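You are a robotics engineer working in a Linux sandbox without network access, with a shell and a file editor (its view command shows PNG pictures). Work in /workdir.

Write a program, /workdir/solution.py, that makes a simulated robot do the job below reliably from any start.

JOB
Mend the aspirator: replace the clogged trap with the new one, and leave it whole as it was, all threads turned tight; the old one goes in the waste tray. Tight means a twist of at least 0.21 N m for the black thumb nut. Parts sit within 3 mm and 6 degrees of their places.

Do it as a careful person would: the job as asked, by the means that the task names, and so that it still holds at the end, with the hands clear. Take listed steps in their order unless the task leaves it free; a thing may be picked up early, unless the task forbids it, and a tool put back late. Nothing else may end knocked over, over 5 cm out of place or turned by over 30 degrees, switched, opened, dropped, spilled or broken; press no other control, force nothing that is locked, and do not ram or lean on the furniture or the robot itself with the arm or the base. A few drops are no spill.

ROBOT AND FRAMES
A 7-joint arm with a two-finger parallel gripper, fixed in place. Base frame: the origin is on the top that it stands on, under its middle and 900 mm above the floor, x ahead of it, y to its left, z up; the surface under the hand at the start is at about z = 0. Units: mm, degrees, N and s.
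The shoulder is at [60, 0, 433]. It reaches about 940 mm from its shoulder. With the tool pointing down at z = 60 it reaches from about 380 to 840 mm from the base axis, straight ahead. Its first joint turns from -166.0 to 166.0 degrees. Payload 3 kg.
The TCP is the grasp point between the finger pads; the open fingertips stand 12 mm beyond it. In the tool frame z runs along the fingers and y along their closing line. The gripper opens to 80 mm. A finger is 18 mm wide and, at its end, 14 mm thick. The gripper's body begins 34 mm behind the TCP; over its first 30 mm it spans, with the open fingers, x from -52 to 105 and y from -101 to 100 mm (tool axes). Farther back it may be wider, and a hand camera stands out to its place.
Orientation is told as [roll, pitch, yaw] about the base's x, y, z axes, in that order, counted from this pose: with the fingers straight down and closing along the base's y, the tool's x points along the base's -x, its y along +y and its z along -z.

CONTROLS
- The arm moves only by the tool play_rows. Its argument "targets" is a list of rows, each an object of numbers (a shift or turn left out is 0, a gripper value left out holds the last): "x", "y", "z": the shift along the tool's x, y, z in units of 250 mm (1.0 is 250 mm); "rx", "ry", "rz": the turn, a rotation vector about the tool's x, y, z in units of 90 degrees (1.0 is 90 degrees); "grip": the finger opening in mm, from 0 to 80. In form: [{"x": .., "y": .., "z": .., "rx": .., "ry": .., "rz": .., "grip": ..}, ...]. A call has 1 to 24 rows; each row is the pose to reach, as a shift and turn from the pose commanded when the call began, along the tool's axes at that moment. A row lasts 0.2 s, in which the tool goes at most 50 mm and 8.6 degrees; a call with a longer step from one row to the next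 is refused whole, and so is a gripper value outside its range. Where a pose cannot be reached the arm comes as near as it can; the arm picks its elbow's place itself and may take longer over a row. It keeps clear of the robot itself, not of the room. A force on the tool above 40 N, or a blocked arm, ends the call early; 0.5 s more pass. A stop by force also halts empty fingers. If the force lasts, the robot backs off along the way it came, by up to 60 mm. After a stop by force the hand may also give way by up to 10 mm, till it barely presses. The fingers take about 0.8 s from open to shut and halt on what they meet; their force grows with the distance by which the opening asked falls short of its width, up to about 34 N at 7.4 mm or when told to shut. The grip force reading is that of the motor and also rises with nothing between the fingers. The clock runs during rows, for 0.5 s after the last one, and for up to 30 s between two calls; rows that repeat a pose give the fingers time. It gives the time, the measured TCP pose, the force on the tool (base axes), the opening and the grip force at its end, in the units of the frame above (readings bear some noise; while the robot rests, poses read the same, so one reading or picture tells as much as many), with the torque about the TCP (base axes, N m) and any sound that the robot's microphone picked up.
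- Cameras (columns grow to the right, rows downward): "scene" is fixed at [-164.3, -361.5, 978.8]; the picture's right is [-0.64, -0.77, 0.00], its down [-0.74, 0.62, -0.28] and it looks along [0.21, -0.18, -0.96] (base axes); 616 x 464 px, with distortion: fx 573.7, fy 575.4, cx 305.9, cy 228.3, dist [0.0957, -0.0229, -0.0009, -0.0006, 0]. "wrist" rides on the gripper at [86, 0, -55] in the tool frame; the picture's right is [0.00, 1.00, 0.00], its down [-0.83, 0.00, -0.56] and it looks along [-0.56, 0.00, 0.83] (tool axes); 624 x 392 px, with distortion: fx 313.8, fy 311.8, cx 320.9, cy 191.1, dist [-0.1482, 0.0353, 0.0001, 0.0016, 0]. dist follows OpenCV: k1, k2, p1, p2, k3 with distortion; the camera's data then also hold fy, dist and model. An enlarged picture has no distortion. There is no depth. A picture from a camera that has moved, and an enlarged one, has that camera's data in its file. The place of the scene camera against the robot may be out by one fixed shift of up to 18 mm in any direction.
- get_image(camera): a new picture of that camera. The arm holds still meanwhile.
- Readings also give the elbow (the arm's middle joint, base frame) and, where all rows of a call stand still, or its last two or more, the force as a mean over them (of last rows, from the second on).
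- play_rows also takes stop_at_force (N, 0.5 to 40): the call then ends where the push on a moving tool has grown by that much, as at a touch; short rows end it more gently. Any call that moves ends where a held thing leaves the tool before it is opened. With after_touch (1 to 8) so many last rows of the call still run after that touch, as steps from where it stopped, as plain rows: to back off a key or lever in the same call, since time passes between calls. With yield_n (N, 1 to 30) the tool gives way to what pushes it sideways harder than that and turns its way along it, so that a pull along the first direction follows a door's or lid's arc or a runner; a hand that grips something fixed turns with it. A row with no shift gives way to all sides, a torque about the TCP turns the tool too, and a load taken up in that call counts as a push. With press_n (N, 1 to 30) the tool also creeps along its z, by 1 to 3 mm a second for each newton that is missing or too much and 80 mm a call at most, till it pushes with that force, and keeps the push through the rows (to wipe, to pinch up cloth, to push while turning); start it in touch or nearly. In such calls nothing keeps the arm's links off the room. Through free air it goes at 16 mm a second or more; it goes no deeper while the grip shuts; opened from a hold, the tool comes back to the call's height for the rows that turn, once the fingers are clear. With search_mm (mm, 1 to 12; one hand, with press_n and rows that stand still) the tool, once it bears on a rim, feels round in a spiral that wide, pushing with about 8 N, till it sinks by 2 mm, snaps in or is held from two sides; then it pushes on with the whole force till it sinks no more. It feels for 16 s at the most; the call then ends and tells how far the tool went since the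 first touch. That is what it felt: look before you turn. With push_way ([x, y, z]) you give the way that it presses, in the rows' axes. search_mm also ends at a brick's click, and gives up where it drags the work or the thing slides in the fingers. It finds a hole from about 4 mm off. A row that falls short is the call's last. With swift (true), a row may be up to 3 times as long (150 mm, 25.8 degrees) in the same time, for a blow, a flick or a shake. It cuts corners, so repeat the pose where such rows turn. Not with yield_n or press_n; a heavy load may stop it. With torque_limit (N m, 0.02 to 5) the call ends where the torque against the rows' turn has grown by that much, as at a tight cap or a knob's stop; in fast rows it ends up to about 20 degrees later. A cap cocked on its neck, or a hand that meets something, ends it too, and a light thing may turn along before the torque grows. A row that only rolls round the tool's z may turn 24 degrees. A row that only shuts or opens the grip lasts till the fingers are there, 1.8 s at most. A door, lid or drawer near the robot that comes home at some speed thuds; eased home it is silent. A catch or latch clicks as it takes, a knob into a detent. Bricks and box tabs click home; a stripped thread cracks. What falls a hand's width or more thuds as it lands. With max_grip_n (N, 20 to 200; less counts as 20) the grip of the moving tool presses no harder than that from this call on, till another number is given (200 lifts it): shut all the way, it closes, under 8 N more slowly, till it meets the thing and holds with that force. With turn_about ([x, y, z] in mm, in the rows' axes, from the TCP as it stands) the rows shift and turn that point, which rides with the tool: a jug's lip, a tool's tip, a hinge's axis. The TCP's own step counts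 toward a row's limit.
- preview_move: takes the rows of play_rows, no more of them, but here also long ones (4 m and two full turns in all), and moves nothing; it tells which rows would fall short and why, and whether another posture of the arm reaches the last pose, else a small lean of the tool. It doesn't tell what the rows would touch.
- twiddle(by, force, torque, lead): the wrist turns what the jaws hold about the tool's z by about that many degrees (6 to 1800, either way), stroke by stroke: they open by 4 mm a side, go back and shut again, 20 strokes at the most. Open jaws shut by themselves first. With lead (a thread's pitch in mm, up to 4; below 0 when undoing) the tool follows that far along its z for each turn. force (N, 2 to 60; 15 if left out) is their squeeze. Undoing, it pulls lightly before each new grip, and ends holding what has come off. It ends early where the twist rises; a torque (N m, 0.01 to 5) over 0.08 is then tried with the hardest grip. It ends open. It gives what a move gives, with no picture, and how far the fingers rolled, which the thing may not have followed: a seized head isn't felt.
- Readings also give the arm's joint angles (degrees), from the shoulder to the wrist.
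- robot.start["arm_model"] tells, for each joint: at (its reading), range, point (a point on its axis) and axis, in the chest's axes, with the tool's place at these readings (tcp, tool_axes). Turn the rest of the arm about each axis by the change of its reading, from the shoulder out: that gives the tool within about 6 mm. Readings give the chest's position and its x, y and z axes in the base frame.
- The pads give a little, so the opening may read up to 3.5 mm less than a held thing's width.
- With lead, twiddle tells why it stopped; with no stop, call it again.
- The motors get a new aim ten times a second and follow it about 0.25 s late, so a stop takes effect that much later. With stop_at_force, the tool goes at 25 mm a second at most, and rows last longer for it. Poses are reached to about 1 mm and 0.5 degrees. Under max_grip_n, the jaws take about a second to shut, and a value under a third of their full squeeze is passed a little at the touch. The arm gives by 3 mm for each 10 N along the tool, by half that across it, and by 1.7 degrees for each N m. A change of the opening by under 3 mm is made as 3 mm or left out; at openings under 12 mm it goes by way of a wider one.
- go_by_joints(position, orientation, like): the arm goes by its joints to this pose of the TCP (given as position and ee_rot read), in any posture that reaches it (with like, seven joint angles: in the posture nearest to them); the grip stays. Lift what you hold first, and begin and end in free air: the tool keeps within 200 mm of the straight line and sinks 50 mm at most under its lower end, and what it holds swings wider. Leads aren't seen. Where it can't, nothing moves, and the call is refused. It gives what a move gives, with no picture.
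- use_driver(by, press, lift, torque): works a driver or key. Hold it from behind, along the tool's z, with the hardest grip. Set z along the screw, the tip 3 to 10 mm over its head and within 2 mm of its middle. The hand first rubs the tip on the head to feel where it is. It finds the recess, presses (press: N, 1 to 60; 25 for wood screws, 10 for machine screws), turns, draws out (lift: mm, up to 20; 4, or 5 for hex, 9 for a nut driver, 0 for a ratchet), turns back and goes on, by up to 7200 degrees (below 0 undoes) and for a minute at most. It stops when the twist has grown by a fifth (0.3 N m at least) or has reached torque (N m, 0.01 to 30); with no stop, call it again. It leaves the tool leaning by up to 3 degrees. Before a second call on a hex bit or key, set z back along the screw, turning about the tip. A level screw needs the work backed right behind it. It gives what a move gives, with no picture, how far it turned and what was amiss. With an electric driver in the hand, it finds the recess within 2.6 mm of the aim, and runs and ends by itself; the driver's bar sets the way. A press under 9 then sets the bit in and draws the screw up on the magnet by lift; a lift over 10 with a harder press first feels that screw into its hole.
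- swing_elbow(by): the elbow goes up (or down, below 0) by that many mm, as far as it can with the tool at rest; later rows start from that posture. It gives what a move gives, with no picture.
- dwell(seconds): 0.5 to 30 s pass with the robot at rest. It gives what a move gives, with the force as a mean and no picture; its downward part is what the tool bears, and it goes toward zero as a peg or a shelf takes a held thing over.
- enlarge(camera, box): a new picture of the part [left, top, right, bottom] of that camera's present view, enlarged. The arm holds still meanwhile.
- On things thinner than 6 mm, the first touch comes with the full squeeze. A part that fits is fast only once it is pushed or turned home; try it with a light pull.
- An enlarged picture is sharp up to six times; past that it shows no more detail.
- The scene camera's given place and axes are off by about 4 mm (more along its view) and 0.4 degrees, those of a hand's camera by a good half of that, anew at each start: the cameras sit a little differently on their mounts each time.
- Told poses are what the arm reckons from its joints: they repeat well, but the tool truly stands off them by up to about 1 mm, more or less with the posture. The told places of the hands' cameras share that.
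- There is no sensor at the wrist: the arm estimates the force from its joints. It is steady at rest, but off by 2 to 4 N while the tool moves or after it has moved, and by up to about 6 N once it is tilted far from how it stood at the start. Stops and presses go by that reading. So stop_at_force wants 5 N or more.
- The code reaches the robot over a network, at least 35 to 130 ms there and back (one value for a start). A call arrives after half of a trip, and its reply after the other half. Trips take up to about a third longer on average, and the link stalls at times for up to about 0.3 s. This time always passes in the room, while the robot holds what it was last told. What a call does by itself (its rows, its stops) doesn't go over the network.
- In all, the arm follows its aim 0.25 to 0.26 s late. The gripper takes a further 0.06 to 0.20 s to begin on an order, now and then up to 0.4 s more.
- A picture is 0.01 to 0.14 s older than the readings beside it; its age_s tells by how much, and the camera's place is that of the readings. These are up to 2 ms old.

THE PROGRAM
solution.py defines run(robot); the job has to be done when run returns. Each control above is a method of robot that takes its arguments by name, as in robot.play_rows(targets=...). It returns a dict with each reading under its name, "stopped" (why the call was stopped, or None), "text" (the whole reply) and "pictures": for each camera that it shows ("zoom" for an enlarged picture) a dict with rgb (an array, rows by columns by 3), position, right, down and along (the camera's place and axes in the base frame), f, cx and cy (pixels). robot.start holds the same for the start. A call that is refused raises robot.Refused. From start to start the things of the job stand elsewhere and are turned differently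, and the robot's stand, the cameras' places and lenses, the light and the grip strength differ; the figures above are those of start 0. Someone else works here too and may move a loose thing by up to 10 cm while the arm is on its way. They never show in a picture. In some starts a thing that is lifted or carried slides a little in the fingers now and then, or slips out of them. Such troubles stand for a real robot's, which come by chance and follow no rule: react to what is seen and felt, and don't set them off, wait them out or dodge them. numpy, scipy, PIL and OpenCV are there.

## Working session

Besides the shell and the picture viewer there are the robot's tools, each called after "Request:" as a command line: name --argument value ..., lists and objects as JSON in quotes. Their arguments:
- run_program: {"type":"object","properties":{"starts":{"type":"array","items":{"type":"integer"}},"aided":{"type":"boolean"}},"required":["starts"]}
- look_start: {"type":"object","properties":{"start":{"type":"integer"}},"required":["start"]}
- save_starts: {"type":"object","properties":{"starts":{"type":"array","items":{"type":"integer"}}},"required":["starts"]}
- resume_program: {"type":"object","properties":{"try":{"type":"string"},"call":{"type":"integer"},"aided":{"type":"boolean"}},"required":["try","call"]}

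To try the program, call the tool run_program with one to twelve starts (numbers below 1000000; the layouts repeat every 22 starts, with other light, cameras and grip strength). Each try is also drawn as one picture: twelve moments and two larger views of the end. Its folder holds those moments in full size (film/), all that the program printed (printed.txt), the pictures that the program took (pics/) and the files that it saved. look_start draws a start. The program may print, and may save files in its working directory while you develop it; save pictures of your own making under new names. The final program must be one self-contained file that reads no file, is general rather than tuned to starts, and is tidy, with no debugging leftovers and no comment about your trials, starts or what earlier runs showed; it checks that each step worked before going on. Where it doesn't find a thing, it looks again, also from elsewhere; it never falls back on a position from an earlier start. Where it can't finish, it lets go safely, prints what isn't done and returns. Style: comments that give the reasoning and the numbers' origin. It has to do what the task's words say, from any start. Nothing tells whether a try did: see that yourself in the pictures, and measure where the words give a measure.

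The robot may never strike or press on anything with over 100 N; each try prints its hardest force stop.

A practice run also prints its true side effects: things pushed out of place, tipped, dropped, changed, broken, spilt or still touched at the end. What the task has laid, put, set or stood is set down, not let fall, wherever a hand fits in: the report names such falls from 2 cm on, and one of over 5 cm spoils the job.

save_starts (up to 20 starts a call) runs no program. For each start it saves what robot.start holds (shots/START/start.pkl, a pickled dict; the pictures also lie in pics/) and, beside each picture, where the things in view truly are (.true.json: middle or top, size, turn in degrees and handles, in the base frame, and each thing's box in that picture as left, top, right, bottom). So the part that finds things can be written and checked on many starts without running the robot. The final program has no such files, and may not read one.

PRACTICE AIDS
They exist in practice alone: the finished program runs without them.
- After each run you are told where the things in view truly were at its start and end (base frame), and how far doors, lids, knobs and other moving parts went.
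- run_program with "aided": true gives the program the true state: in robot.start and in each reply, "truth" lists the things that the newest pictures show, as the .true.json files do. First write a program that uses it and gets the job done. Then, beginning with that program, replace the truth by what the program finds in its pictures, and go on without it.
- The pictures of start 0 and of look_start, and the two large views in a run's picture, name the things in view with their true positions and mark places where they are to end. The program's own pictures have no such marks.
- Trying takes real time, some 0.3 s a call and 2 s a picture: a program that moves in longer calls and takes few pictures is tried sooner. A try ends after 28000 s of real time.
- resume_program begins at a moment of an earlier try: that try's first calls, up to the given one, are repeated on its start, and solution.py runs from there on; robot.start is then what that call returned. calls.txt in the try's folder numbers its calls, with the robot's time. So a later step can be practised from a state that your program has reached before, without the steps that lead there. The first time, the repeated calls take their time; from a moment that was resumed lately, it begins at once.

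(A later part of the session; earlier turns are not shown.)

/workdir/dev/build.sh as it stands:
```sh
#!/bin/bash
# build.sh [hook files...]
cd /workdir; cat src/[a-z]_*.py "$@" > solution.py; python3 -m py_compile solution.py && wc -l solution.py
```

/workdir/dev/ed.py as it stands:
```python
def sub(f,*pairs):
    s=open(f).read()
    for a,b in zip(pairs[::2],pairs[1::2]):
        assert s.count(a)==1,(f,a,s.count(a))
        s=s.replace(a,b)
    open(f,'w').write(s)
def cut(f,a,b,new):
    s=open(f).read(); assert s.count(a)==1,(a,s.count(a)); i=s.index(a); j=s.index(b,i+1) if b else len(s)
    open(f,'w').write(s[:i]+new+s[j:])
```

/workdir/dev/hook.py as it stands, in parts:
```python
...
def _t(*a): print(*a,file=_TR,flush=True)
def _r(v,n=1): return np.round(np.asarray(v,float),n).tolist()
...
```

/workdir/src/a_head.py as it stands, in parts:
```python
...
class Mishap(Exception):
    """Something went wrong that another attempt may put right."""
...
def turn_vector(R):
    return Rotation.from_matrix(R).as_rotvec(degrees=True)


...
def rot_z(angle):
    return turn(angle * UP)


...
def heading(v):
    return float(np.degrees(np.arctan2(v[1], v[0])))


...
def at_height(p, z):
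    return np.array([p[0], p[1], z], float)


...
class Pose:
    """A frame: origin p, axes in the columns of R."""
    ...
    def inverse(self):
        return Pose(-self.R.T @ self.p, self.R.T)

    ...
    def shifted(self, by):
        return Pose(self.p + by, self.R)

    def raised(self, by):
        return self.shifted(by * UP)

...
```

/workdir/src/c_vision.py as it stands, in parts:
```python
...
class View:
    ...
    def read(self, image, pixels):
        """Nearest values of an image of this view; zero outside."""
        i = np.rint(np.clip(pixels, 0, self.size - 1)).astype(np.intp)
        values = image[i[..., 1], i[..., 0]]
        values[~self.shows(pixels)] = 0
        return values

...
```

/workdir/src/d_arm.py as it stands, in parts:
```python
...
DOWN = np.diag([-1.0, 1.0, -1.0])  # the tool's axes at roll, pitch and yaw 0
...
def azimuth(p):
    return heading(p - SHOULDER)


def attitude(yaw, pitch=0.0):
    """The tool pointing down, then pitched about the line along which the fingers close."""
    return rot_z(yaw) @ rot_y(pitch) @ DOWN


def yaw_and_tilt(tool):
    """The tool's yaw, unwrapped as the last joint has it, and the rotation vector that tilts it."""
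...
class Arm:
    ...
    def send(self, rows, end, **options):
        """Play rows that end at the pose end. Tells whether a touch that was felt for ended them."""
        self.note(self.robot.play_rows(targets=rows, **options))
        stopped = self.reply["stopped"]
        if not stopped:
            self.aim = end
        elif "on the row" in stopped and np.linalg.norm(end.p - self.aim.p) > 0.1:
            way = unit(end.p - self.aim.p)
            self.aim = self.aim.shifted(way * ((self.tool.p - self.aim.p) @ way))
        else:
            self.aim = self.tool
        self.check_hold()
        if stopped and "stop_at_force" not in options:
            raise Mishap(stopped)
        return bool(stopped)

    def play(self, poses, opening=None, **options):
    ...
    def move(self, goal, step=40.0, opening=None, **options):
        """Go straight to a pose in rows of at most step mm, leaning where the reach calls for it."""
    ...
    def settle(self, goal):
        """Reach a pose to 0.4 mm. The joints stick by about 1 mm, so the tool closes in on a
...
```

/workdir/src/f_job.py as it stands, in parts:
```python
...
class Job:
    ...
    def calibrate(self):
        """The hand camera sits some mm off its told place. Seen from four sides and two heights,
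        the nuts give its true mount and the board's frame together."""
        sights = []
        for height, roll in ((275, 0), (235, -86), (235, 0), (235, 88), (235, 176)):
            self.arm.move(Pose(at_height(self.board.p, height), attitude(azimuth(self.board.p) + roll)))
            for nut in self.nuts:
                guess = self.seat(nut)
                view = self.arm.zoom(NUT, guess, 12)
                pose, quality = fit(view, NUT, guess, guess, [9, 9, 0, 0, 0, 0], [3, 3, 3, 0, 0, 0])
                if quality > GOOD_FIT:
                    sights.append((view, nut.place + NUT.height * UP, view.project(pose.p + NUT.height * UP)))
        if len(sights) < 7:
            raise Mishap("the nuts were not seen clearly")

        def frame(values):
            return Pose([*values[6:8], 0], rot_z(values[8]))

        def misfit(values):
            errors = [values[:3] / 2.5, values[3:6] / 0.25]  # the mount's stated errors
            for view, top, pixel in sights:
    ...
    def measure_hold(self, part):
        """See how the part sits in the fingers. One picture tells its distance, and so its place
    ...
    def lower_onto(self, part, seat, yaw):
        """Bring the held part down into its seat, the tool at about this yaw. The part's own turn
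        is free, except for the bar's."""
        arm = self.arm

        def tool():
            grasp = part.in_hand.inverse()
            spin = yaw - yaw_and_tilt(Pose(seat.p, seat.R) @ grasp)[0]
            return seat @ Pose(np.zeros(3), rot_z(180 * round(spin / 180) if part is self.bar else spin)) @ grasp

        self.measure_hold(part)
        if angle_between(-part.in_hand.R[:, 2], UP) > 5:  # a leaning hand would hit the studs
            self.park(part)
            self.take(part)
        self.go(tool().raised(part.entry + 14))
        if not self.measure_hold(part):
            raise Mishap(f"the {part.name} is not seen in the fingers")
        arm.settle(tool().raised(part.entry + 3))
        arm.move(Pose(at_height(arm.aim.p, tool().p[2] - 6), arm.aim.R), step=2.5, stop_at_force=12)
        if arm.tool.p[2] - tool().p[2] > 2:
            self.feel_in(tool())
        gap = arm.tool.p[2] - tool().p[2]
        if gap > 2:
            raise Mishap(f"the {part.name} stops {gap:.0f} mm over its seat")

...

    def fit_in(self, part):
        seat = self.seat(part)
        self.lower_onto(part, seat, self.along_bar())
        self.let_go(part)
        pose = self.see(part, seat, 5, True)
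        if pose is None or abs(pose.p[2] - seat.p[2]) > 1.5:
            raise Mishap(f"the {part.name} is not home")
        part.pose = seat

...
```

```bash
cd /workdir && for s in 12 21; do awk '/take\/see BAR/{f=1} f{print} /EXP clamp bar 0 -1.2/{exit}' runs/012_start$s/trace.txt | grep -v -e '^[a-z]' -e '^$' -e 'TEXT' -e 'settle/move' | sed 's/, /,/g; s/_p\/_exp//; s/ q \[.*\] / /; s/  fit//' | cut -c1-118 | tail -n +5 | head -24; echo; done; sed -n '/^TEXT/,+18p' runs/012_start12/trace.txt | sed -n '9,16p' | cut -c1-300
```

```text
332.0 take/settle [0.1,-0.4,144.8] [-0.1,-0.1,32.3] F [-0.1,-2.0,0.4] T -0.04 w 41.3  
334.0 take/settle [-0.1,-0.1,144.7] [-0.1,-0.1,32.3] F [-0.8,-1.5,-0.3] T -0.08 w 41.3  
335.2 take/close_on/grip [-0.1,-0.2,144.8] [-0.1,-0.1,32.3] F [-0.7,-1.1,0.1] T -0.07 w 23.5  
337.1 take/rise/move [0.0,0.3,175.0] [-0.1,-0.1,32.3] F [-0.8,-2.9,-0.1] T -0.08 w 23.5  
 44 /measure_hold BAR q 0.74 board [0.33,0.74,161.52] d [0.14,-0.27,-0.32] tilt 0.6 hand [0.31,-0.45,13.48]
 44 /measure_hold BAR q 0.77 board [-0.9,0.52,159.87] d [-1.08,-0.04,1.34] tilt 0.6 hand [-0.91,-0.22,15.14]
338.2 /move [0.2,0.0,174.2] [-0.1,-0.8,32.3] F [-0.5,-3.1,-0.1] T 0.01 w 23.5  
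341.0 /settle [0.2,-0.1,170.1] [-0.1,-0.8,32.3] F [0.5,-2.2,0.1] T 0.01 w 23.5  
343.0 /settle [0.2,-0.4,169.8] [-0.1,-0.8,31.8] F [-1.0,-1.1,-1.1] T 0.1 w 23.5  
345.7 /move [-0.1,-0.5,150.6] [-0.2,-0.4,31.8] F [-1.3,-1.5,2.4] T -0.01 w 23.5 stopped in row 11: the force on the to
353.6  [-0.5,-0.1,146.5] [0.0,0.4,31.6] F [-0.5,-1.7,0.5] T -0.08 w 23.5 stopped in row 3: it sank and bears again,or 
355.5 /move [-0.7,0.1,178.7] [0.0,0.4,31.6] F [0.4,-3.2,-2.1] T -0.25 w 23.5  
EXP clamp bar 0 0 gap 6.1 search 2.0 [-0.3,0.3] 8s after [0.3,-0.1,-0.1]
 45 /measure_hold BAR q 0.55 board [0.32,0.19,163.8] d [0.56,0.36,1.43] tilt 3.1 hand [0.87,-0.08,14.91]
 45 /measure_hold BAR q 0.79 board [0.3,0.27,165.5] d [0.55,0.28,-0.27] tilt 4.7 hand [0.86,-0.16,13.21]
356.7 /move [1.5,-0.6,174.7] [-0.4,-4.4,32.1] F [1.2,-0.7,1.0] T -0.08 w 23.5  
359.4 /settle [1.6,-0.4,169.1] [-0.4,-4.4,32.2] F [-0.3,-2.0,-0.6] T -0.13 w 23.5  
361.4 /settle [1.1,-0.3,169.3] [-0.4,-4.4,32.2] F [-2.1,-1.0,0.7] T -0.11 w 23.5  
364.7 /move [0.9,-0.1,144.5] [-0.2,-4.2,32.2] F [-1.9,-2.2,1.4] T -0.07 w 23.5 stopped in row 13: the force on the too
366.7 /move [1.2,-0.3,178.2] [-0.2,-4.2,32.2] F [0.0,-2.3,-0.1] T -0.27 w 23.5  
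EXP clamp bar 1 0 gap 0.3  after [-0.1,0.0,-0.3]
 46 /measure_hold BAR q 0.76 board [1.21,-0.37,165.3] d [0.11,0.24,-0.34] tilt 0.6 hand [0.97,0.08,12.86]
 46 /measure_hold BAR q 0.77 board [-0.51,-0.43,163.43] d [-1.48,0.31,1.65] tilt 0.7 hand [-0.62,0.15,14.86]
367.9 /move [-0.2,-1.5,174.0] [-0.6,-4.6,31.7] F [-0.2,-1.3,-0.4] T -0.17 w 23.5  

353.8 take/settle [0.2,-0.5,159.0] [-0.1,-0.2,41.0] F [1.1,-0.3,-0.2] T -0.14 w 41.2  
355.8 take/move [0.0,-0.1,144.7] [-0.1,-0.2,41.0] F [1.1,-0.4,-0.2] T -0.07 w 41.2  
358.7 take/settle [-0.1,-0.6,144.5] [-0.1,-0.2,41.0] F [0.3,0.0,0.1] T -0.16 w 41.2  
360.7 take/settle [-0.1,0.1,144.4] [-0.1,-0.2,41.0] F [-0.1,-0.6,-0.6] T -0.11 w 41.2  
361.7 take/close_on/grip [-0.2,-0.4,144.4] [-0.1,-0.2,41.0] F [-1.1,1.0,-0.4] T -0.09 w 23.2  
363.7 take/rise/move [0.5,0.4,174.5] [-0.1,-0.1,41.0] F [0.4,-0.3,-1.3] T -0.06 w 23.2  
 44 /measure_hold BAR q 0.82 board [0.52,0.1,160.63] d [-0.16,0.65,0.47] tilt 0.5 hand [0.05,0.33,13.87]
 44 /measure_hold BAR q 0.82 board [0.14,0.17,160.26] d [-0.54,0.59,0.84] tilt 0.8 hand [-0.33,0.26,14.24]
364.9 /move [0.5,0.4,174.9] [-0.2,0.3,40.5] F [0.2,-0.4,-1.1] T -0.1 w 23.2  
367.7 /settle [0.1,0.4,170.3] [-0.2,0.3,40.5] F [0.4,-0.4,-1.7] T -0.08 w 23.2  
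370.6 /move [-0.1,0.0,150.2] [-0.2,-0.2,40.9] F [-1.4,-1.2,0.7] T -0.06 w 23.2 stopped in row 11: the force on the too
381.3  [-0.9,-0.5,144.0] [0.1,4.8,41.8] F [-0.1,-1.0,0.6] T -0.08 w 23.2 stopped in row 3: it sank and bears again,or 
383.8 /move [-1.5,-0.9,178.9] [0.1,4.8,41.9] F [0.4,-0.3,-1.6] T -0.17 w 23.2  
EXP clamp bar 0 0 gap 5.3 search -0.9 [-0.8,-0.8] 11s after [0.1,0.7,-0.3]
 45 /measure_hold BAR q 0.53 board [-0.22,-1.58,161.45] d [-0.27,0.3,3.63] tilt 3.5 hand [-0.22,0.63,17.49]
 45 /measure_hold BAR q 0.77 board [-0.91,-1.09,165.27] d [-0.64,-0.19,-0.24] tilt 0.6 hand [-0.59,0.14,13.63]
385.0 /move [-0.0,-0.6,174.6] [0.0,5.3,40.9] F [1.2,0.0,-1.5] T -0.06 w 23.2  
387.8 /settle [-0.1,-0.6,169.7] [0.0,5.3,40.9] F [0.4,-0.2,-1.6] T -0.02 w 23.2  
389.8 /settle [0.3,0.5,169.6] [0.0,5.3,40.9] F [0.7,0.1,-1.4] T -0.12 w 23.2  
392.0 /move [-0.2,-0.4,158.8] [0.0,5.3,40.9] F [0.8,0.3,-0.3] T 0.03 w 23.2 stopped in row 8: the force on the tool ch
394.8  [-0.7,-0.1,149.3] [-0.1,5.2,41.2] F [0.7,1.6,1.1] T -0.07 w 23.2 stopped in row 3: it sank and bears again,or i
396.6 /move [-0.1,-0.1,178.5] [-0.1,5.2,41.2] F [0.5,-0.8,-1.1] T -0.01 w 23.2  
EXP clamp bar 1 0 gap 14.2 search 4.7 [-0.1,-0.2] 3s after [-0.5,-0.4,-0.4]
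 46 /measure_hold BAR q 0.52 board [0.16,-0.41,163.69] d [-0.49,0.17,1.14] tilt 1.9 hand [-1.07,0.3,14.77]

joint angles: [-12.5, 25.5, 34.6, 137.5, -35.3, 25.2, -150.8]
elbow: [262.9, 3.0, 688.9]
joints allow a turn about the tool's z of: [340.0, -80.0]
the tool went since the first touch: [1.0, -1.3, -5.0]
chest position: [-0.1, -0.0, 433.0]
chest axes: [[1.0, 0.0, 0.0], [0.0, 1.0, 0.0], [0.0, 0.0, 1.0]]
stopped in row 3: it sank and bears again, or is held from two sides; the commanded pose is now the measured one
160.4 _p/_exp/move [-54.0, 0.3, 179.9] [0.1, 0.0, -157.1] F [0.0, -2.0, -0.9] T -0.3 w 27.2 q [37, 138]  
```

```bash
cd /workdir && python3 - <<'E'
exec(open('dev/ed.py').read())
f='src/f_job.py'
sub(f,'''        for height, roll in ((275, 0), (235, -86), (235, 0), (235, 88), (235, 176)):
            self.arm.move(Pose(at_height(self.board.p, height), attitude(azimuth(self.board.p) + roll)))
''','''        for roll, aside, height in ((0, 0, 280), (-86, 40, 235), (0, 60, 235), (0, -60, 235),
                                    (88, -40, 235), (176, 0, 235)):
            yaw = azimuth(self.board.p) + roll
            self.arm.move(Pose(at_height(self.board.p, height) + aside * rot_z(yaw)[:, 1], attitude(yaw)))
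''','if len(sights) < 7','if len(sights) < 9','Seen from four sides and two heights,','Seen from several places and sides,')
cut(f,'        arm.settle(tool().raised(part.entry + 3))','    def fit_in','''        tool = tool()
        arm.settle(tool.raised(part.entry + 3))
        if part is self.bar:
            self.wiggle_down(tool)
        arm.move(tool.raised(-6), step=2.5, stop_at_force=12)
        if arm.tool.p[2] - tool.p[2] > 2 and part is not self.bar:  # on a rim: feel for the hole
            arm.send([{}] * 3, arm.aim, press_n=10, search_mm=6)
        gap = arm.tool.p[2] - tool.p[2]
        if gap > 2:
            raise Mishap(f"the {part.name} stops {gap:.0f} mm over its seat")

    def wiggle_down(self, tool):
        """The bar's holes are close on the studs' shanks, which begin under the threads, 10 mm over
        its seat. Pushed there, the bar would catch at one end and tip; so it sinks slowly past
        that height while it circles and turns to and fro by about a millimetre."""
        arm = self.arm
        if arm.move(tool.raised(12), step=2.5, stop_at_force=6):
            raise Mishap("the clamp bar met the tip of a stud")
        sway = [min(1.0, k / 4, (36 - k) / 4) for k in range(1, 37)]
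        arm.play([Pose(tool.raised(11.5 - k / 8).p + 1.2 * size * rot_z(55 * k)[:, 0],
                       rot_z(1.1 * size * np.sin(0.6 * k)) @ tool.R) for k, size in enumerate(sway)])

''')
sub('src/d_arm.py','''if stopped and "stop_at_force" not in options:''','''if stopped and not {"stop_at_force", "search_mm"} & options.keys():''')
E
cat > dev/x1.py <<'E'

def _exp(self,part):
    arm=self.arm
    if part is not self.bar: return
    seat=self.seat(part)
    for n,(dx,dy,da) in enumerate(((0,0,0),(0,0,0),(0.7,0,0),(-0.7,0,0),(0,0.7,0),(0,-0.7,0),(0,0,0.7),(0,0,-0.7),(0,0,0))):
        self.measure_hold(part)
        g=part.in_hand.inverse(); spin=yaw_and_tilt(arm.aim)[0]-yaw_and_tilt(seat@g)[0]
        T=seat@Pose(np.zeros(3),rot_z(180*round(spin/180)+da))@g
        U=T.shifted(self.board.R@[dx,dy,0]); msg=''
        arm.move(U.raised(part.entry+8)); arm.settle(U.raised(part.entry+3))
        try:
            self.wiggle_down(U); arm.move(U.raised(-6),step=2.5,stop_at_force=12)
        except Mishap as e: msg='tip'
        gap=arm.tool.p[2]-T.p[2]; at=self.board.R.T@(arm.tool.p-T.p)
        arm.move(Pose(at_height(arm.aim.p,T.p[2]+part.entry+12),arm.aim.R),step=5)
        _t('EXP',dx,dy,da,'gap %.1f'%gap,msg,_r(at[:2]),'inhand',_r(part.in_hand.p),_r(turn_vector(part.in_hand.R@DOWN@rot_z(180*round(heading((part.in_hand.R@DOWN)[:,0])/180)))))
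_park=Job.park
def _p(self,part):
    _exp(self,part); _park(self,part)
Job.park=_p
_i2=Job.__init__
def _i3(self,robot): _i2(self,robot); del self.steps[4:]
Job.__init__=_i3
E
dev/build.sh dev/hook.py dev/x1.py
```

```text
1340 solution.py
```

Request:
run_program --starts '[10,11,21]'

```text
start 10: the program ran to its end; ended at 429 s after 255 calls; force stops 0; side effects: none; picture: runs/013_start10/film.png
truly, at the start (base frame, mm): new trap middle [168.0, -306.0, 40.0], turned -172.0 degrees; blue baffle middle [114.0, -499.0, 107.0], turned -86.0 degrees; clear dome middle [114.0, -499.0, 117.0], turned -86.0 degrees; clamp bar middle [114.0, -499.0, 136.0], turned -86.0 degrees; black thumb nut middle [110.0, -445.0, 149.0], turned -86.0 degrees; black thumb nut middle [118.0, -553.0, 149.0], turned -86.0 degrees; suction waste top [179.0, -720.0, 12.0], turned -86.0 degrees; leaflet middle [436.0, -491.0, 133.0], turned -92.0 degrees; aspirator middle [121.0, -498.0, 81.0], turned -86.0 degrees; aspirator board middle [114.0, -499.0, 4.0], turned -86.0 degrees
truly, at the end (base frame, mm): new trap middle [168.0, -306.0, 40.0], turned -172.0 degrees; blue baffle middle [114.0, -499.0, 107.0], turned -86.0 degrees; clear dome middle [114.0, -499.0, 117.0], turned -86.0 degrees; clamp bar middle [49.0, -725.0, 13.0], turned -86.0 degrees; black thumb nut middle [123.0, -628.0, 16.0], turned 108.0 degrees; black thumb nut middle [34.0, -374.0, 16.0], turned 112.0 degrees; suction waste top [179.0, -720.0, 12.0], turned -86.0 degrees; waste tray middle [179.0, -720.0, 22.0], turned -86.0 degrees; aspirator middle [121.0, -498.0, 81.0], turned -86.0 degrees; aspirator board middle [114.0, -499.0, 4.0], turned -86.0 degrees
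sim 428.7 real 1101 cpu 34

start 11: the program ran to its end; ended at 480 s after 271 calls; force stops 0; side effects: none; picture: runs/013_start11/film.png
truly, at the start (base frame, mm): new trap middle [260.0, -719.0, 40.0], turned -85.0 degrees; blue baffle middle [197.0, -470.0, 107.0], turned 122.0 degrees; clear dome middle [197.0, -470.0, 117.0], turned 122.0 degrees; clamp bar middle [197.0, -470.0, 136.0], turned 122.0 degrees; black thumb nut middle [226.0, -516.0, 149.0], turned 122.0 degrees; black thumb nut middle [168.0, -425.0, 149.0], turned 122.0 degrees; suction waste top [35.0, -307.0, 12.0], turned 122.0 degrees
truly, at the end (base frame, mm): new trap middle [260.0, -720.0, 40.0], turned -85.0 degrees; clear dome middle [197.0, -471.0, 117.0], turned 122.0 degrees; clamp bar middle [357.0, -595.0, 13.0], turned 122.0 degrees; black thumb nut middle [288.0, -579.0, 16.0], turned -38.0 degrees; black thumb nut middle [128.0, -361.0, 16.0], turned 167.0 degrees; suction waste top [35.0, -307.0, 12.0], turned 122.0 degrees; aspirator middle [191.0, -475.0, 81.0], turned 122.0 degrees; aspirator board middle [197.0, -470.0, 4.0], turned 122.0 degrees; leaflet middle [-28.0, -671.0, 133.0], turned 114.0 degrees
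sim 480.3 real 1240 cpu 34

start 21: the program ran to its end; ended at 494 s after 275 calls; force stops 0; side effects: none; picture: runs/013_start21/film.png
truly, at the start (base frame, mm): new trap middle [554.0, 215.0, 40.0], turned 129.0 degrees; blue baffle middle [460.0, 296.0, 107.0], turned -139.0 degrees; clear dome middle [460.0, 296.0, 117.0], turned -139.0 degrees; clamp bar middle [461.0, 296.0, 136.0], turned -139.0 degrees; black thumb nut middle [501.0, 332.0, 149.0], turned -139.0 degrees; black thumb nut middle [420.0, 261.0, 149.0], turned -139.0 degrees; suction waste top [324.0, 111.0, 12.0], turned -139.0 degrees; leaflet middle [654.0, 84.0, 133.0], turned -131.0 degrees; waste tray middle [324.0, 111.0, 22.0], turned -139.0 degrees
truly, at the end (base frame, mm): new trap middle [554.0, 215.0, 40.0], turned 129.0 degrees; blue baffle middle [460.0, 296.0, 107.0], turned -139.0 degrees; clear dome middle [460.0, 296.0, 117.0], turned -139.0 degrees; clamp bar middle [549.0, 453.0, 13.0], turned -169.0 degrees; black thumb nut middle [558.0, 381.0, 16.0], turned 54.0 degrees; black thumb nut middle [310.0, 271.0, 16.0], turned 50.0 degrees; suction waste top [324.0, 111.0, 12.0], turned -139.0 degrees; aspirator middle [465.0, 291.0, 81.0], turned -139.0 degrees; aspirator board middle [460.0, 296.0, 4.0], turned -139.0 degrees; leaflet middle [654.0, 84.0, 133.0], turned -131.0 degrees
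sim 494.2 real 1283 cpu 34
```

```bash
cd /workdir && for d in runs/013_*; do grep -e EXP -e ^mount $d/trace.txt | sed 's/EXP //; s/, /,/g'; done
```

```text
0 0 0 gap -0.8  [0.2,0.0] inhand [0.5,-0.2,14.0] [0.0,-0.1,-0.4]
0 0 0 gap -0.3  [0.4,0.3] inhand [0.5,0.1,13.6] [-0.0,-0.0,-0.5]
0.7 0 0 gap 22.0 tip [0.6,-0.2] inhand [0.5,0.3,13.1] [0.0,-0.1,-0.5]
-0.7 0 0 gap -0.3  [0.1,0.3] inhand [0.5,0.0,13.6] [-0.0,0.2,-0.5]
0 0.7 0 gap -0.2  [0.4,0.6] inhand [0.5,0.1,13.5] [-0.0,0.1,-0.4]
0 -0.7 0 gap 22.2 tip [0.8,-1.0] inhand [0.6,0.1,13.1] [-0.0,0.2,-0.5]
0 0 0.7 gap 0.2  [0.7,-0.1] inhand [0.6,0.1,13.1] [-0.0,0.5,-0.3]
0 0 -0.7 gap -0.1  [0.6,-0.1] inhand [0.6,-0.0,13.3] [-0.0,0.5,-0.1]
0 0 0 gap -0.2  [0.5,-0.4] inhand [0.6,-0.0,13.5] [-0.0,0.4,-0.5]
mount [-2.04,2.42,-6.77,0.13,0.12,-0.15] board [113.97,-498.74,0.0] -86.03606899428334
0 0 0 gap -1.3  [-0.5,-0.1] inhand [-0.2,-0.2,14.8] [0.3,-0.6,0.1]
0 0 0 gap -0.4  [-0.2,-0.3] inhand [-0.1,-0.3,13.6] [0.3,-0.4,0.1]
0.7 0 0 gap -0.6  [0.4,-0.2] inhand [-0.2,-0.2,13.8] [0.3,-0.5,0.1]
-0.7 0 0 gap -0.2  [-0.6,0.3] inhand [-0.2,-0.4,13.6] [0.3,-0.8,0.2]
0 0.7 0 gap -0.5  [-0.3,0.4] inhand [-0.2,-0.1,13.8] [0.3,-0.9,0.2]
0 -0.7 0 gap 0.0  [-0.6,-0.7] inhand [-0.3,0.1,13.5] [0.3,-1.0,0.2]
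0 0 0.7 gap -0.2  [-0.5,-0.0] inhand [-0.3,-0.2,13.5] [0.3,-1.0,0.2]
0 0 -0.7 gap -0.5  [-0.6,-0.2] inhand [-0.3,0.1,13.7] [0.3,-1.2,0.6]
0 0 0 gap -0.9  [-0.7,-0.2] inhand [-0.4,0.1,14.2] [0.3,-1.5,0.2]
mount [1.65,1.54,-0.0,0.01,-0.16,0.3] board [197.08,-470.8,0.0] 122.03510756059204
0 0 0 gap -0.5  [-0.5,0.1] inhand [-0.4,0.3,14.0] [-0.1,-0.2,-0.5]
0 0 0 gap -0.8  [-0.2,0.1] inhand [-0.4,0.4,14.4] [-0.1,-0.4,-0.4]
0.7 0 0 gap -0.8  [0.0,-0.1] inhand [-0.4,0.5,14.2] [-0.1,-0.3,-0.3]
-0.7 0 0 gap -0.8  [-0.5,-0.1] inhand [-0.5,0.5,14.4] [-0.1,-0.6,-0.3]
0 0.7 0 gap -0.9  [-0.6,0.5] inhand [-0.5,0.1,14.4] [-0.1,-0.6,-0.3]
0 -0.7 0 gap -0.6  [-0.4,0.5] inhand [-0.5,0.1,14.2] [-0.1,-0.7,-0.2]
0 0 0.7 gap -1.2  [-0.2,0.1] inhand [-0.6,-0.1,14.6] [-0.1,-1.1,-0.2]
0 0 -0.7 gap -0.4  [-0.3,0.1] inhand [-0.5,0.2,13.9] [-0.1,-0.8,-0.1]
0 0 0 gap -0.8  [-0.8,0.7] inhand [-0.6,0.2,14.3] [-0.1,-1.0,-0.4]
mount [0.97,-1.81,0.47,0.1,0.24,-0.03] board [460.43,296.49,0.0] -138.8622148718964
```

```bash
cd /workdir && ls && wc -l src/*.py && cat dev/build.sh && cat dev/hook.py && cat dev/ed.py && cat src/a_head.py src/b_shapes.py
```

```text
__pycache__
dev
pics
runs
shots
solution.py
src
start0
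  111 src/a_head.py
  122 src/b_shapes.py
  230 src/c_vision.py
  211 src/d_arm.py
   57 src/e_space.py
  550 src/f_job.py
 1281 total
#!/bin/bash
# build.sh [hook files...]
cd /workdir; cat src/[a-z]_*.py "$@" > solution.py; python3 -m py_compile solution.py && wc -l solution.py

# ---- practice hook (not part of the final program)
import pickle as _pk, time as _tm, traceback as _tb
_LOG=[]; _TR=open('trace.txt','w'); _J=[None]; _N=[0]
def _t(*a): print(*a,file=_TR,flush=True)
def _r(v,n=1): return np.round(np.asarray(v,float),n).tolist()
_fit=fit
_names={id(v):k for k,v in dict(NUT=NUT,BAR=BAR,DOME=DOME,BAFFLE=BAFFLE,TRAP=TRAP,TRAY=TRAY,CLAMP=CLAMP).items()}
def _stack(): return '/'.join(f.name for f in _tb.extract_stack() if f.name not in('run','do','step','fit','_stack','_note','<module>','_run','send','play','main','<listcomp>') and f.filename==_run.__code__.co_filename)
def fit(view,shape,pose,frame,spans,play,step=0.8):
    p,q=_fit(view,shape,pose,frame,spans,play,step); j=_J[0]
    if not hasattr(view,'idx'):
        view.idx=len(_LOG); e={k:v for k,v in view.picture.items() if k!='rgb'}
        e.update(jpg=cv2.imencode('.jpg',view.picture['rgb'][...,::-1],[1,93])[1].tobytes(),tool=(j.arm.tool.p,j.arm.tool.R),width=j.arm.width,mount=j.arm.mount,fits=[],tag=_stack(),board=(j.board.p,j.board.R)); _LOG.append(e)
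    _LOG[view.idx]['fits'].append((_names.get(id(shape)),p.p,p.R,q,pose.p,pose.R))
    h=j.arm.tool.inverse()@p
    _t('  fit',view.idx,_stack(),_names.get(id(shape)),'q %.2f'%q,'board',_r(j.board.to_local(p.p),2),'d',_r(frame.R.T@(p.p-pose.p),2),'tilt %.1f'%p.tilt,'hand',_r(h.p,2))
    return p,q
_note0=Arm.note
def _note(self,r):
    _note0(self,r); j=_J[0]; _N[0]+=1
    b=j.board if j is not None and j.board is not None else Pose([0,0,0])
    _t(r['time_s'],_stack(),_r(b.to_local(self.tool.p)),_r(r['ee_rot']),'F',r['wrist_force'],'T',r['wrist_torque'][2],'w',r['width'],'q',[int(v) for v in r['joint angles']][2:4],(r['stopped'] or '')[:110],[l for l in r['text'].split('\n') if 'sound' in l or 'hear' in l] or '')
Arm.note=_note
_init=Job.__init__
def _i(self,robot): _init(self,robot); _J[0]=self
Job.__init__=_i
_run=run
def run(robot):
    t0=_tm.time()
    try: _run(robot)
    finally:
        _pk.dump(_LOG,open('log.pkl','wb')); j=_J[0]
        _t('mount',_r(j.arm.mount,2),'board',_r(j.board.p,2),j.board.yaw)
        print('sim',j.arm.reply['time_s'],'real',int(_tm.time()-t0),'cpu',int(_tm.process_time()))
def sub(f,*pairs):
    s=open(f).read()
    for a,b in zip(pairs[::2],pairs[1::2]):
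        assert s.count(a)==1,(f,a,s.count(a))
        s=s.replace(a,b)
    open(f,'w').write(s)
def cut(f,a,b,new):
    s=open(f).read(); assert s.count(a)==1,(a,s.count(a)); i=s.index(a); j=s.index(b,i+1) if b else len(s)
    open(f,'w').write(s[:i]+new+s[j:])
"""Change the aspirator's trap.

The stack is taken apart (two thumb nuts, clamp bar, dome, baffle) and laid on the board, the
clogged trap is set in the waste tray, and the stack is rebuilt round the new trap in the order
of the leaflet. Every part is found by fitting its outline to pictures of the hand camera: where
it lies, how it sits in the fingers, and whether it is home. Units: mm, degrees, N.
"""
import cv2
import numpy as np
from scipy.optimize import least_squares
from scipy.spatial.transform import Rotation

UP = np.array([0.0, 0.0, 1.0])


class Mishap(Exception):
    """Something went wrong that another attempt may put right."""


class Trouble(Exception):
    """The job cannot go on."""


# ---------------------------------------------------------------------------------- geometry

def turn(vector):
    """The matrix of a rotation vector."""
    return Rotation.from_rotvec(vector, degrees=True).as_matrix()


def turn_vector(R):
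    return Rotation.from_matrix(R).as_rotvec(degrees=True)


def rot_y(angle):
    return turn([0.0, angle, 0.0])


def rot_z(angle):
    return turn(angle * UP)


def wrap(angle):
    return (angle + 180.0) % 360.0 - 180.0


def heading(v):
    return float(np.degrees(np.arctan2(v[1], v[0])))


def unit(v):
    return v / np.linalg.norm(v, axis=-1, keepdims=True)


def angle_between(a, b):
    return float(np.degrees(np.arccos(np.clip(unit(a) @ unit(b), -1, 1))))


def apart(a, b):
    """Distance seen from above."""
    return float(np.hypot(a[0] - b[0], a[1] - b[1]))


def at_height(p, z):
    return np.array([p[0], p[1], z], float)


def lattice(spans, step):
    """All combinations of whole steps within plus and minus each span."""
    axes = [np.arange(-int(s / step), int(s / step) + 1) * step for s in spans]
    return np.stack(np.meshgrid(*axes, indexing="ij"), axis=-1).reshape(-1, len(spans))


def outside_box(points, half):
    """Distance, seen from above, from a rectangle round the origin; below zero inside."""
    q = np.abs(points[..., :2]) - half
    return np.linalg.norm(np.maximum(q, 0), axis=-1) + np.minimum(q.max(axis=-1), 0)


class Pose:
    """A frame: origin p, axes in the columns of R."""

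    def __init__(self, p, R=np.eye(3)):
        self.p, self.R = np.array(p, float), np.array(R, float)

    def __matmul__(self, other):
        return Pose(self.to_world(other.p), self.R @ other.R)

    def inverse(self):
        return Pose(-self.R.T @ self.p, self.R.T)

    def to_world(self, points):
        return np.asarray(points, float) @ self.R.T + self.p

    def to_local(self, points):
        return (np.asarray(points, float) - self.p) @ self.R

    def shifted(self, by):
        return Pose(self.p + by, self.R)

    def raised(self, by):
        return self.shifted(by * UP)

    @property
    def yaw(self):
        return heading(self.R[:, 0])

    @property
    def tilt(self):
        return angle_between(self.R[:, 2], UP)


# ------------------------------------------------------------------------------------ shapes
# A shape has its origin in the middle of its foot. It gives its edges (outline), what it hides
# (contains), points inside it (body) and its plan as a rounded rectangle (half, corner).

def circle(radius, z, count, centre=(0.0, 0.0), start=0.0, sweep=360.0):
    """Points and tangents of a level circle or arc."""
    a = np.radians(start + (np.arange(count) + 0.5) * sweep / count)
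    cos, sin, zero = np.cos(a), np.sin(a), np.zeros(count)
    return (np.stack([centre[0] + radius * cos, centre[1] + radius * sin, zero + z], axis=1),
            np.stack([-sin, cos, zero], axis=1))


def line(a, b, count):
    a, b = np.array(a, float), np.array(b, float)
    return a + ((np.arange(count) + 0.5) / count)[:, None] * (b - a), np.tile(unit(b - a), (count, 1))


def joined(curves):
    return np.vstack([c[0] for c in curves]), np.vstack([c[1] for c in curves])


def rounded_box(half, corner, z):
    """Points and tangents, some 4 mm apart, of a level rectangle with round corners."""
    x, y = np.array(half) - corner
    centres = np.array([[x, y, z], [-x, y, z], [-x, -y, z], [x, -y, z]])
    curves = []
    for k in range(4):
        a, b = centres[[k - 1, k]] + corner * rot_z(90 * k)[:, 0]
        curves.append(circle(corner, z, 5, centres[k], 90 * k, 90))
        if apart(a, b) > 4:
            curves.append(line(a, b, int(apart(a, b) / 4)))
    return joined(curves)


class Round:
    """A turned part: solid drums (radius, from z, to z) and the circles (radius, z) that show."""

    def __init__(self, drums, circles, bore=0.0):
        self.drums, self.circles, self.bore = drums, circles, bore
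        self.radius = self.corner = max(d[0] for d in drums)
        self.half = np.array([self.radius, self.radius])
        self.height = max(d[2] for d in drums)
        self.body = np.vstack([circle(0.6 * r, (low + 3 * high) / 4, 8)[0] for r, low, high in drums])

    def outline(self, eye):
        curves = [circle(r, z, int(24 + 1.2 * r)) for r, z in self.circles]
        for r, low, high in self.drums:
            distance = np.hypot(eye[0], eye[1])
            if high - low > 9 and distance > 1.5 * r:
                for side in (-1, 1):
                    a = np.arctan2(eye[1], eye[0]) + side * np.arccos(r / distance)
                    x, y = r * np.cos(a), r * np.sin(a)
                    curves.append(line((x, y, low + 1), (x, y, high - 2), int((high - low) / 3)))
        return joined(curves)

    def contains(self, points):
        r, z = np.hypot(points[..., 0], points[..., 1]), points[..., 2]
        return np.any([(r < radius - 0.4) & (z > low + 0.3) & (z < high - 0.3)
                       for radius, low, high in self.drums], axis=0) & (r >= self.bore)


class Bar:
    """The clamp bar, with round ends and a hole for each stud."""
    half, corner, radius, height = np.array([68.0, 12.0]), 12.0, 68.0, 10.0
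    body = lattice([40, 0, 0], 10) + 5 * UP

    def outline(self, eye):
        face = self.height if eye[2] > 0 else 0.0
        return joined([rounded_box(self.half, self.corner, z) for z in (0.0, self.height)]
                      + [circle(4.8, face, 24, (side * STUD_X, 0)) for side in (-1, 1)])

    def contains(self, points):
        return ((outside_box(points, self.half - self.corner) < self.corner - 0.4)
                & (np.abs(points[..., 2] - 5) < 4.7))


class Tray:
    """The waste tray; only its rim is looked for."""
    half, corner, radius, height = np.array([50.0, 65.0]), 14.0, 80.0, 28.0
    body = lattice([30, 45, 0], 15) + 15 * UP

    def outline(self, eye):
        return joined([rounded_box(self.half - wall, self.corner - wall, self.height) for wall in (0, 3)])

    def contains(self, points):
        return np.zeros(points.shape[:-1], bool)


class Group:
    """Shapes, each with its offset, that are looked for as one."""

    def __init__(self, members):
        self.members = [(shape, np.array(offset, float)) for shape, offset in members]
        self.radius = max(shape.radius for shape, _ in members)
        self.height = 0.0

    def outline(self, eye):
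        curves = [(shape.outline(eye - offset), offset) for shape, offset in self.members]
        return joined([(points + offset, tangents) for (points, tangents), offset in curves])

    def contains(self, points):
        return np.any([shape.contains(points - offset) for shape, offset in self.members], axis=0)


# The kit's measures. The board's frame has its origin at z = 0 under the housing's axis, x along
# the studs toward the tray and y toward the leaflet.
BOARD_TOP, BOARD_HALF = 8.0, np.array([310.0, 135.0])
BASE_TOP, BASE_MIDDLE, BASE_HALF = 50.0, np.array([0.0, 7.5, 0.0]), np.array([92.0, 70.5])
TRAY_PLACE, TRAY_FLOOR = np.array([225.0, 50.0, BOARD_TOP]), 12.0
STUD_X, STUD_TIP, HOUSING_RIM = 54.0, 153.3, 99.5
BAR_SEAT, NUT_SEAT = 131.0, 141.0
PITCH, THREAD_START = 1.25, 148.7  # a nut whose foot is at this height just meets the thread

NUT = Round([(14.8, 5.2, 16), (11.1, 0, 5.2)], [(14.53, 16), (4.31, 16), (14.8, 5.2), (11.1, 0)])
DOME = Round([(29, 0, 28)], [(28.9, 27.1), (29, 0.7)])
BAFFLE = Round([(23, 0, 8.6), (29, 8.6, 11.5), (13, 11.5, 31)],
               [(28.95, 11.5), (28.95, 8.6), (13, 30.1), (13, 12.7)])
TRAP = Round([(22, 4, 30), (6.5, 0, 63)], [(21.7, 30.2), (17.9, 30), (22.1, 4.3), (5.5, 63)])
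HOUSING = Round([(28.5, BASE_TOP, HOUSING_RIM)], [], bore=23.9)
BAR, TRAY = Bar(), Tray()
CLAMP = Group([(BAR, (0, 0, BAR_SEAT)), (NUT, (-STUD_X, 0, NUT_SEAT)), (NUT, (STUD_X, 0, NUT_SEAT))])
```

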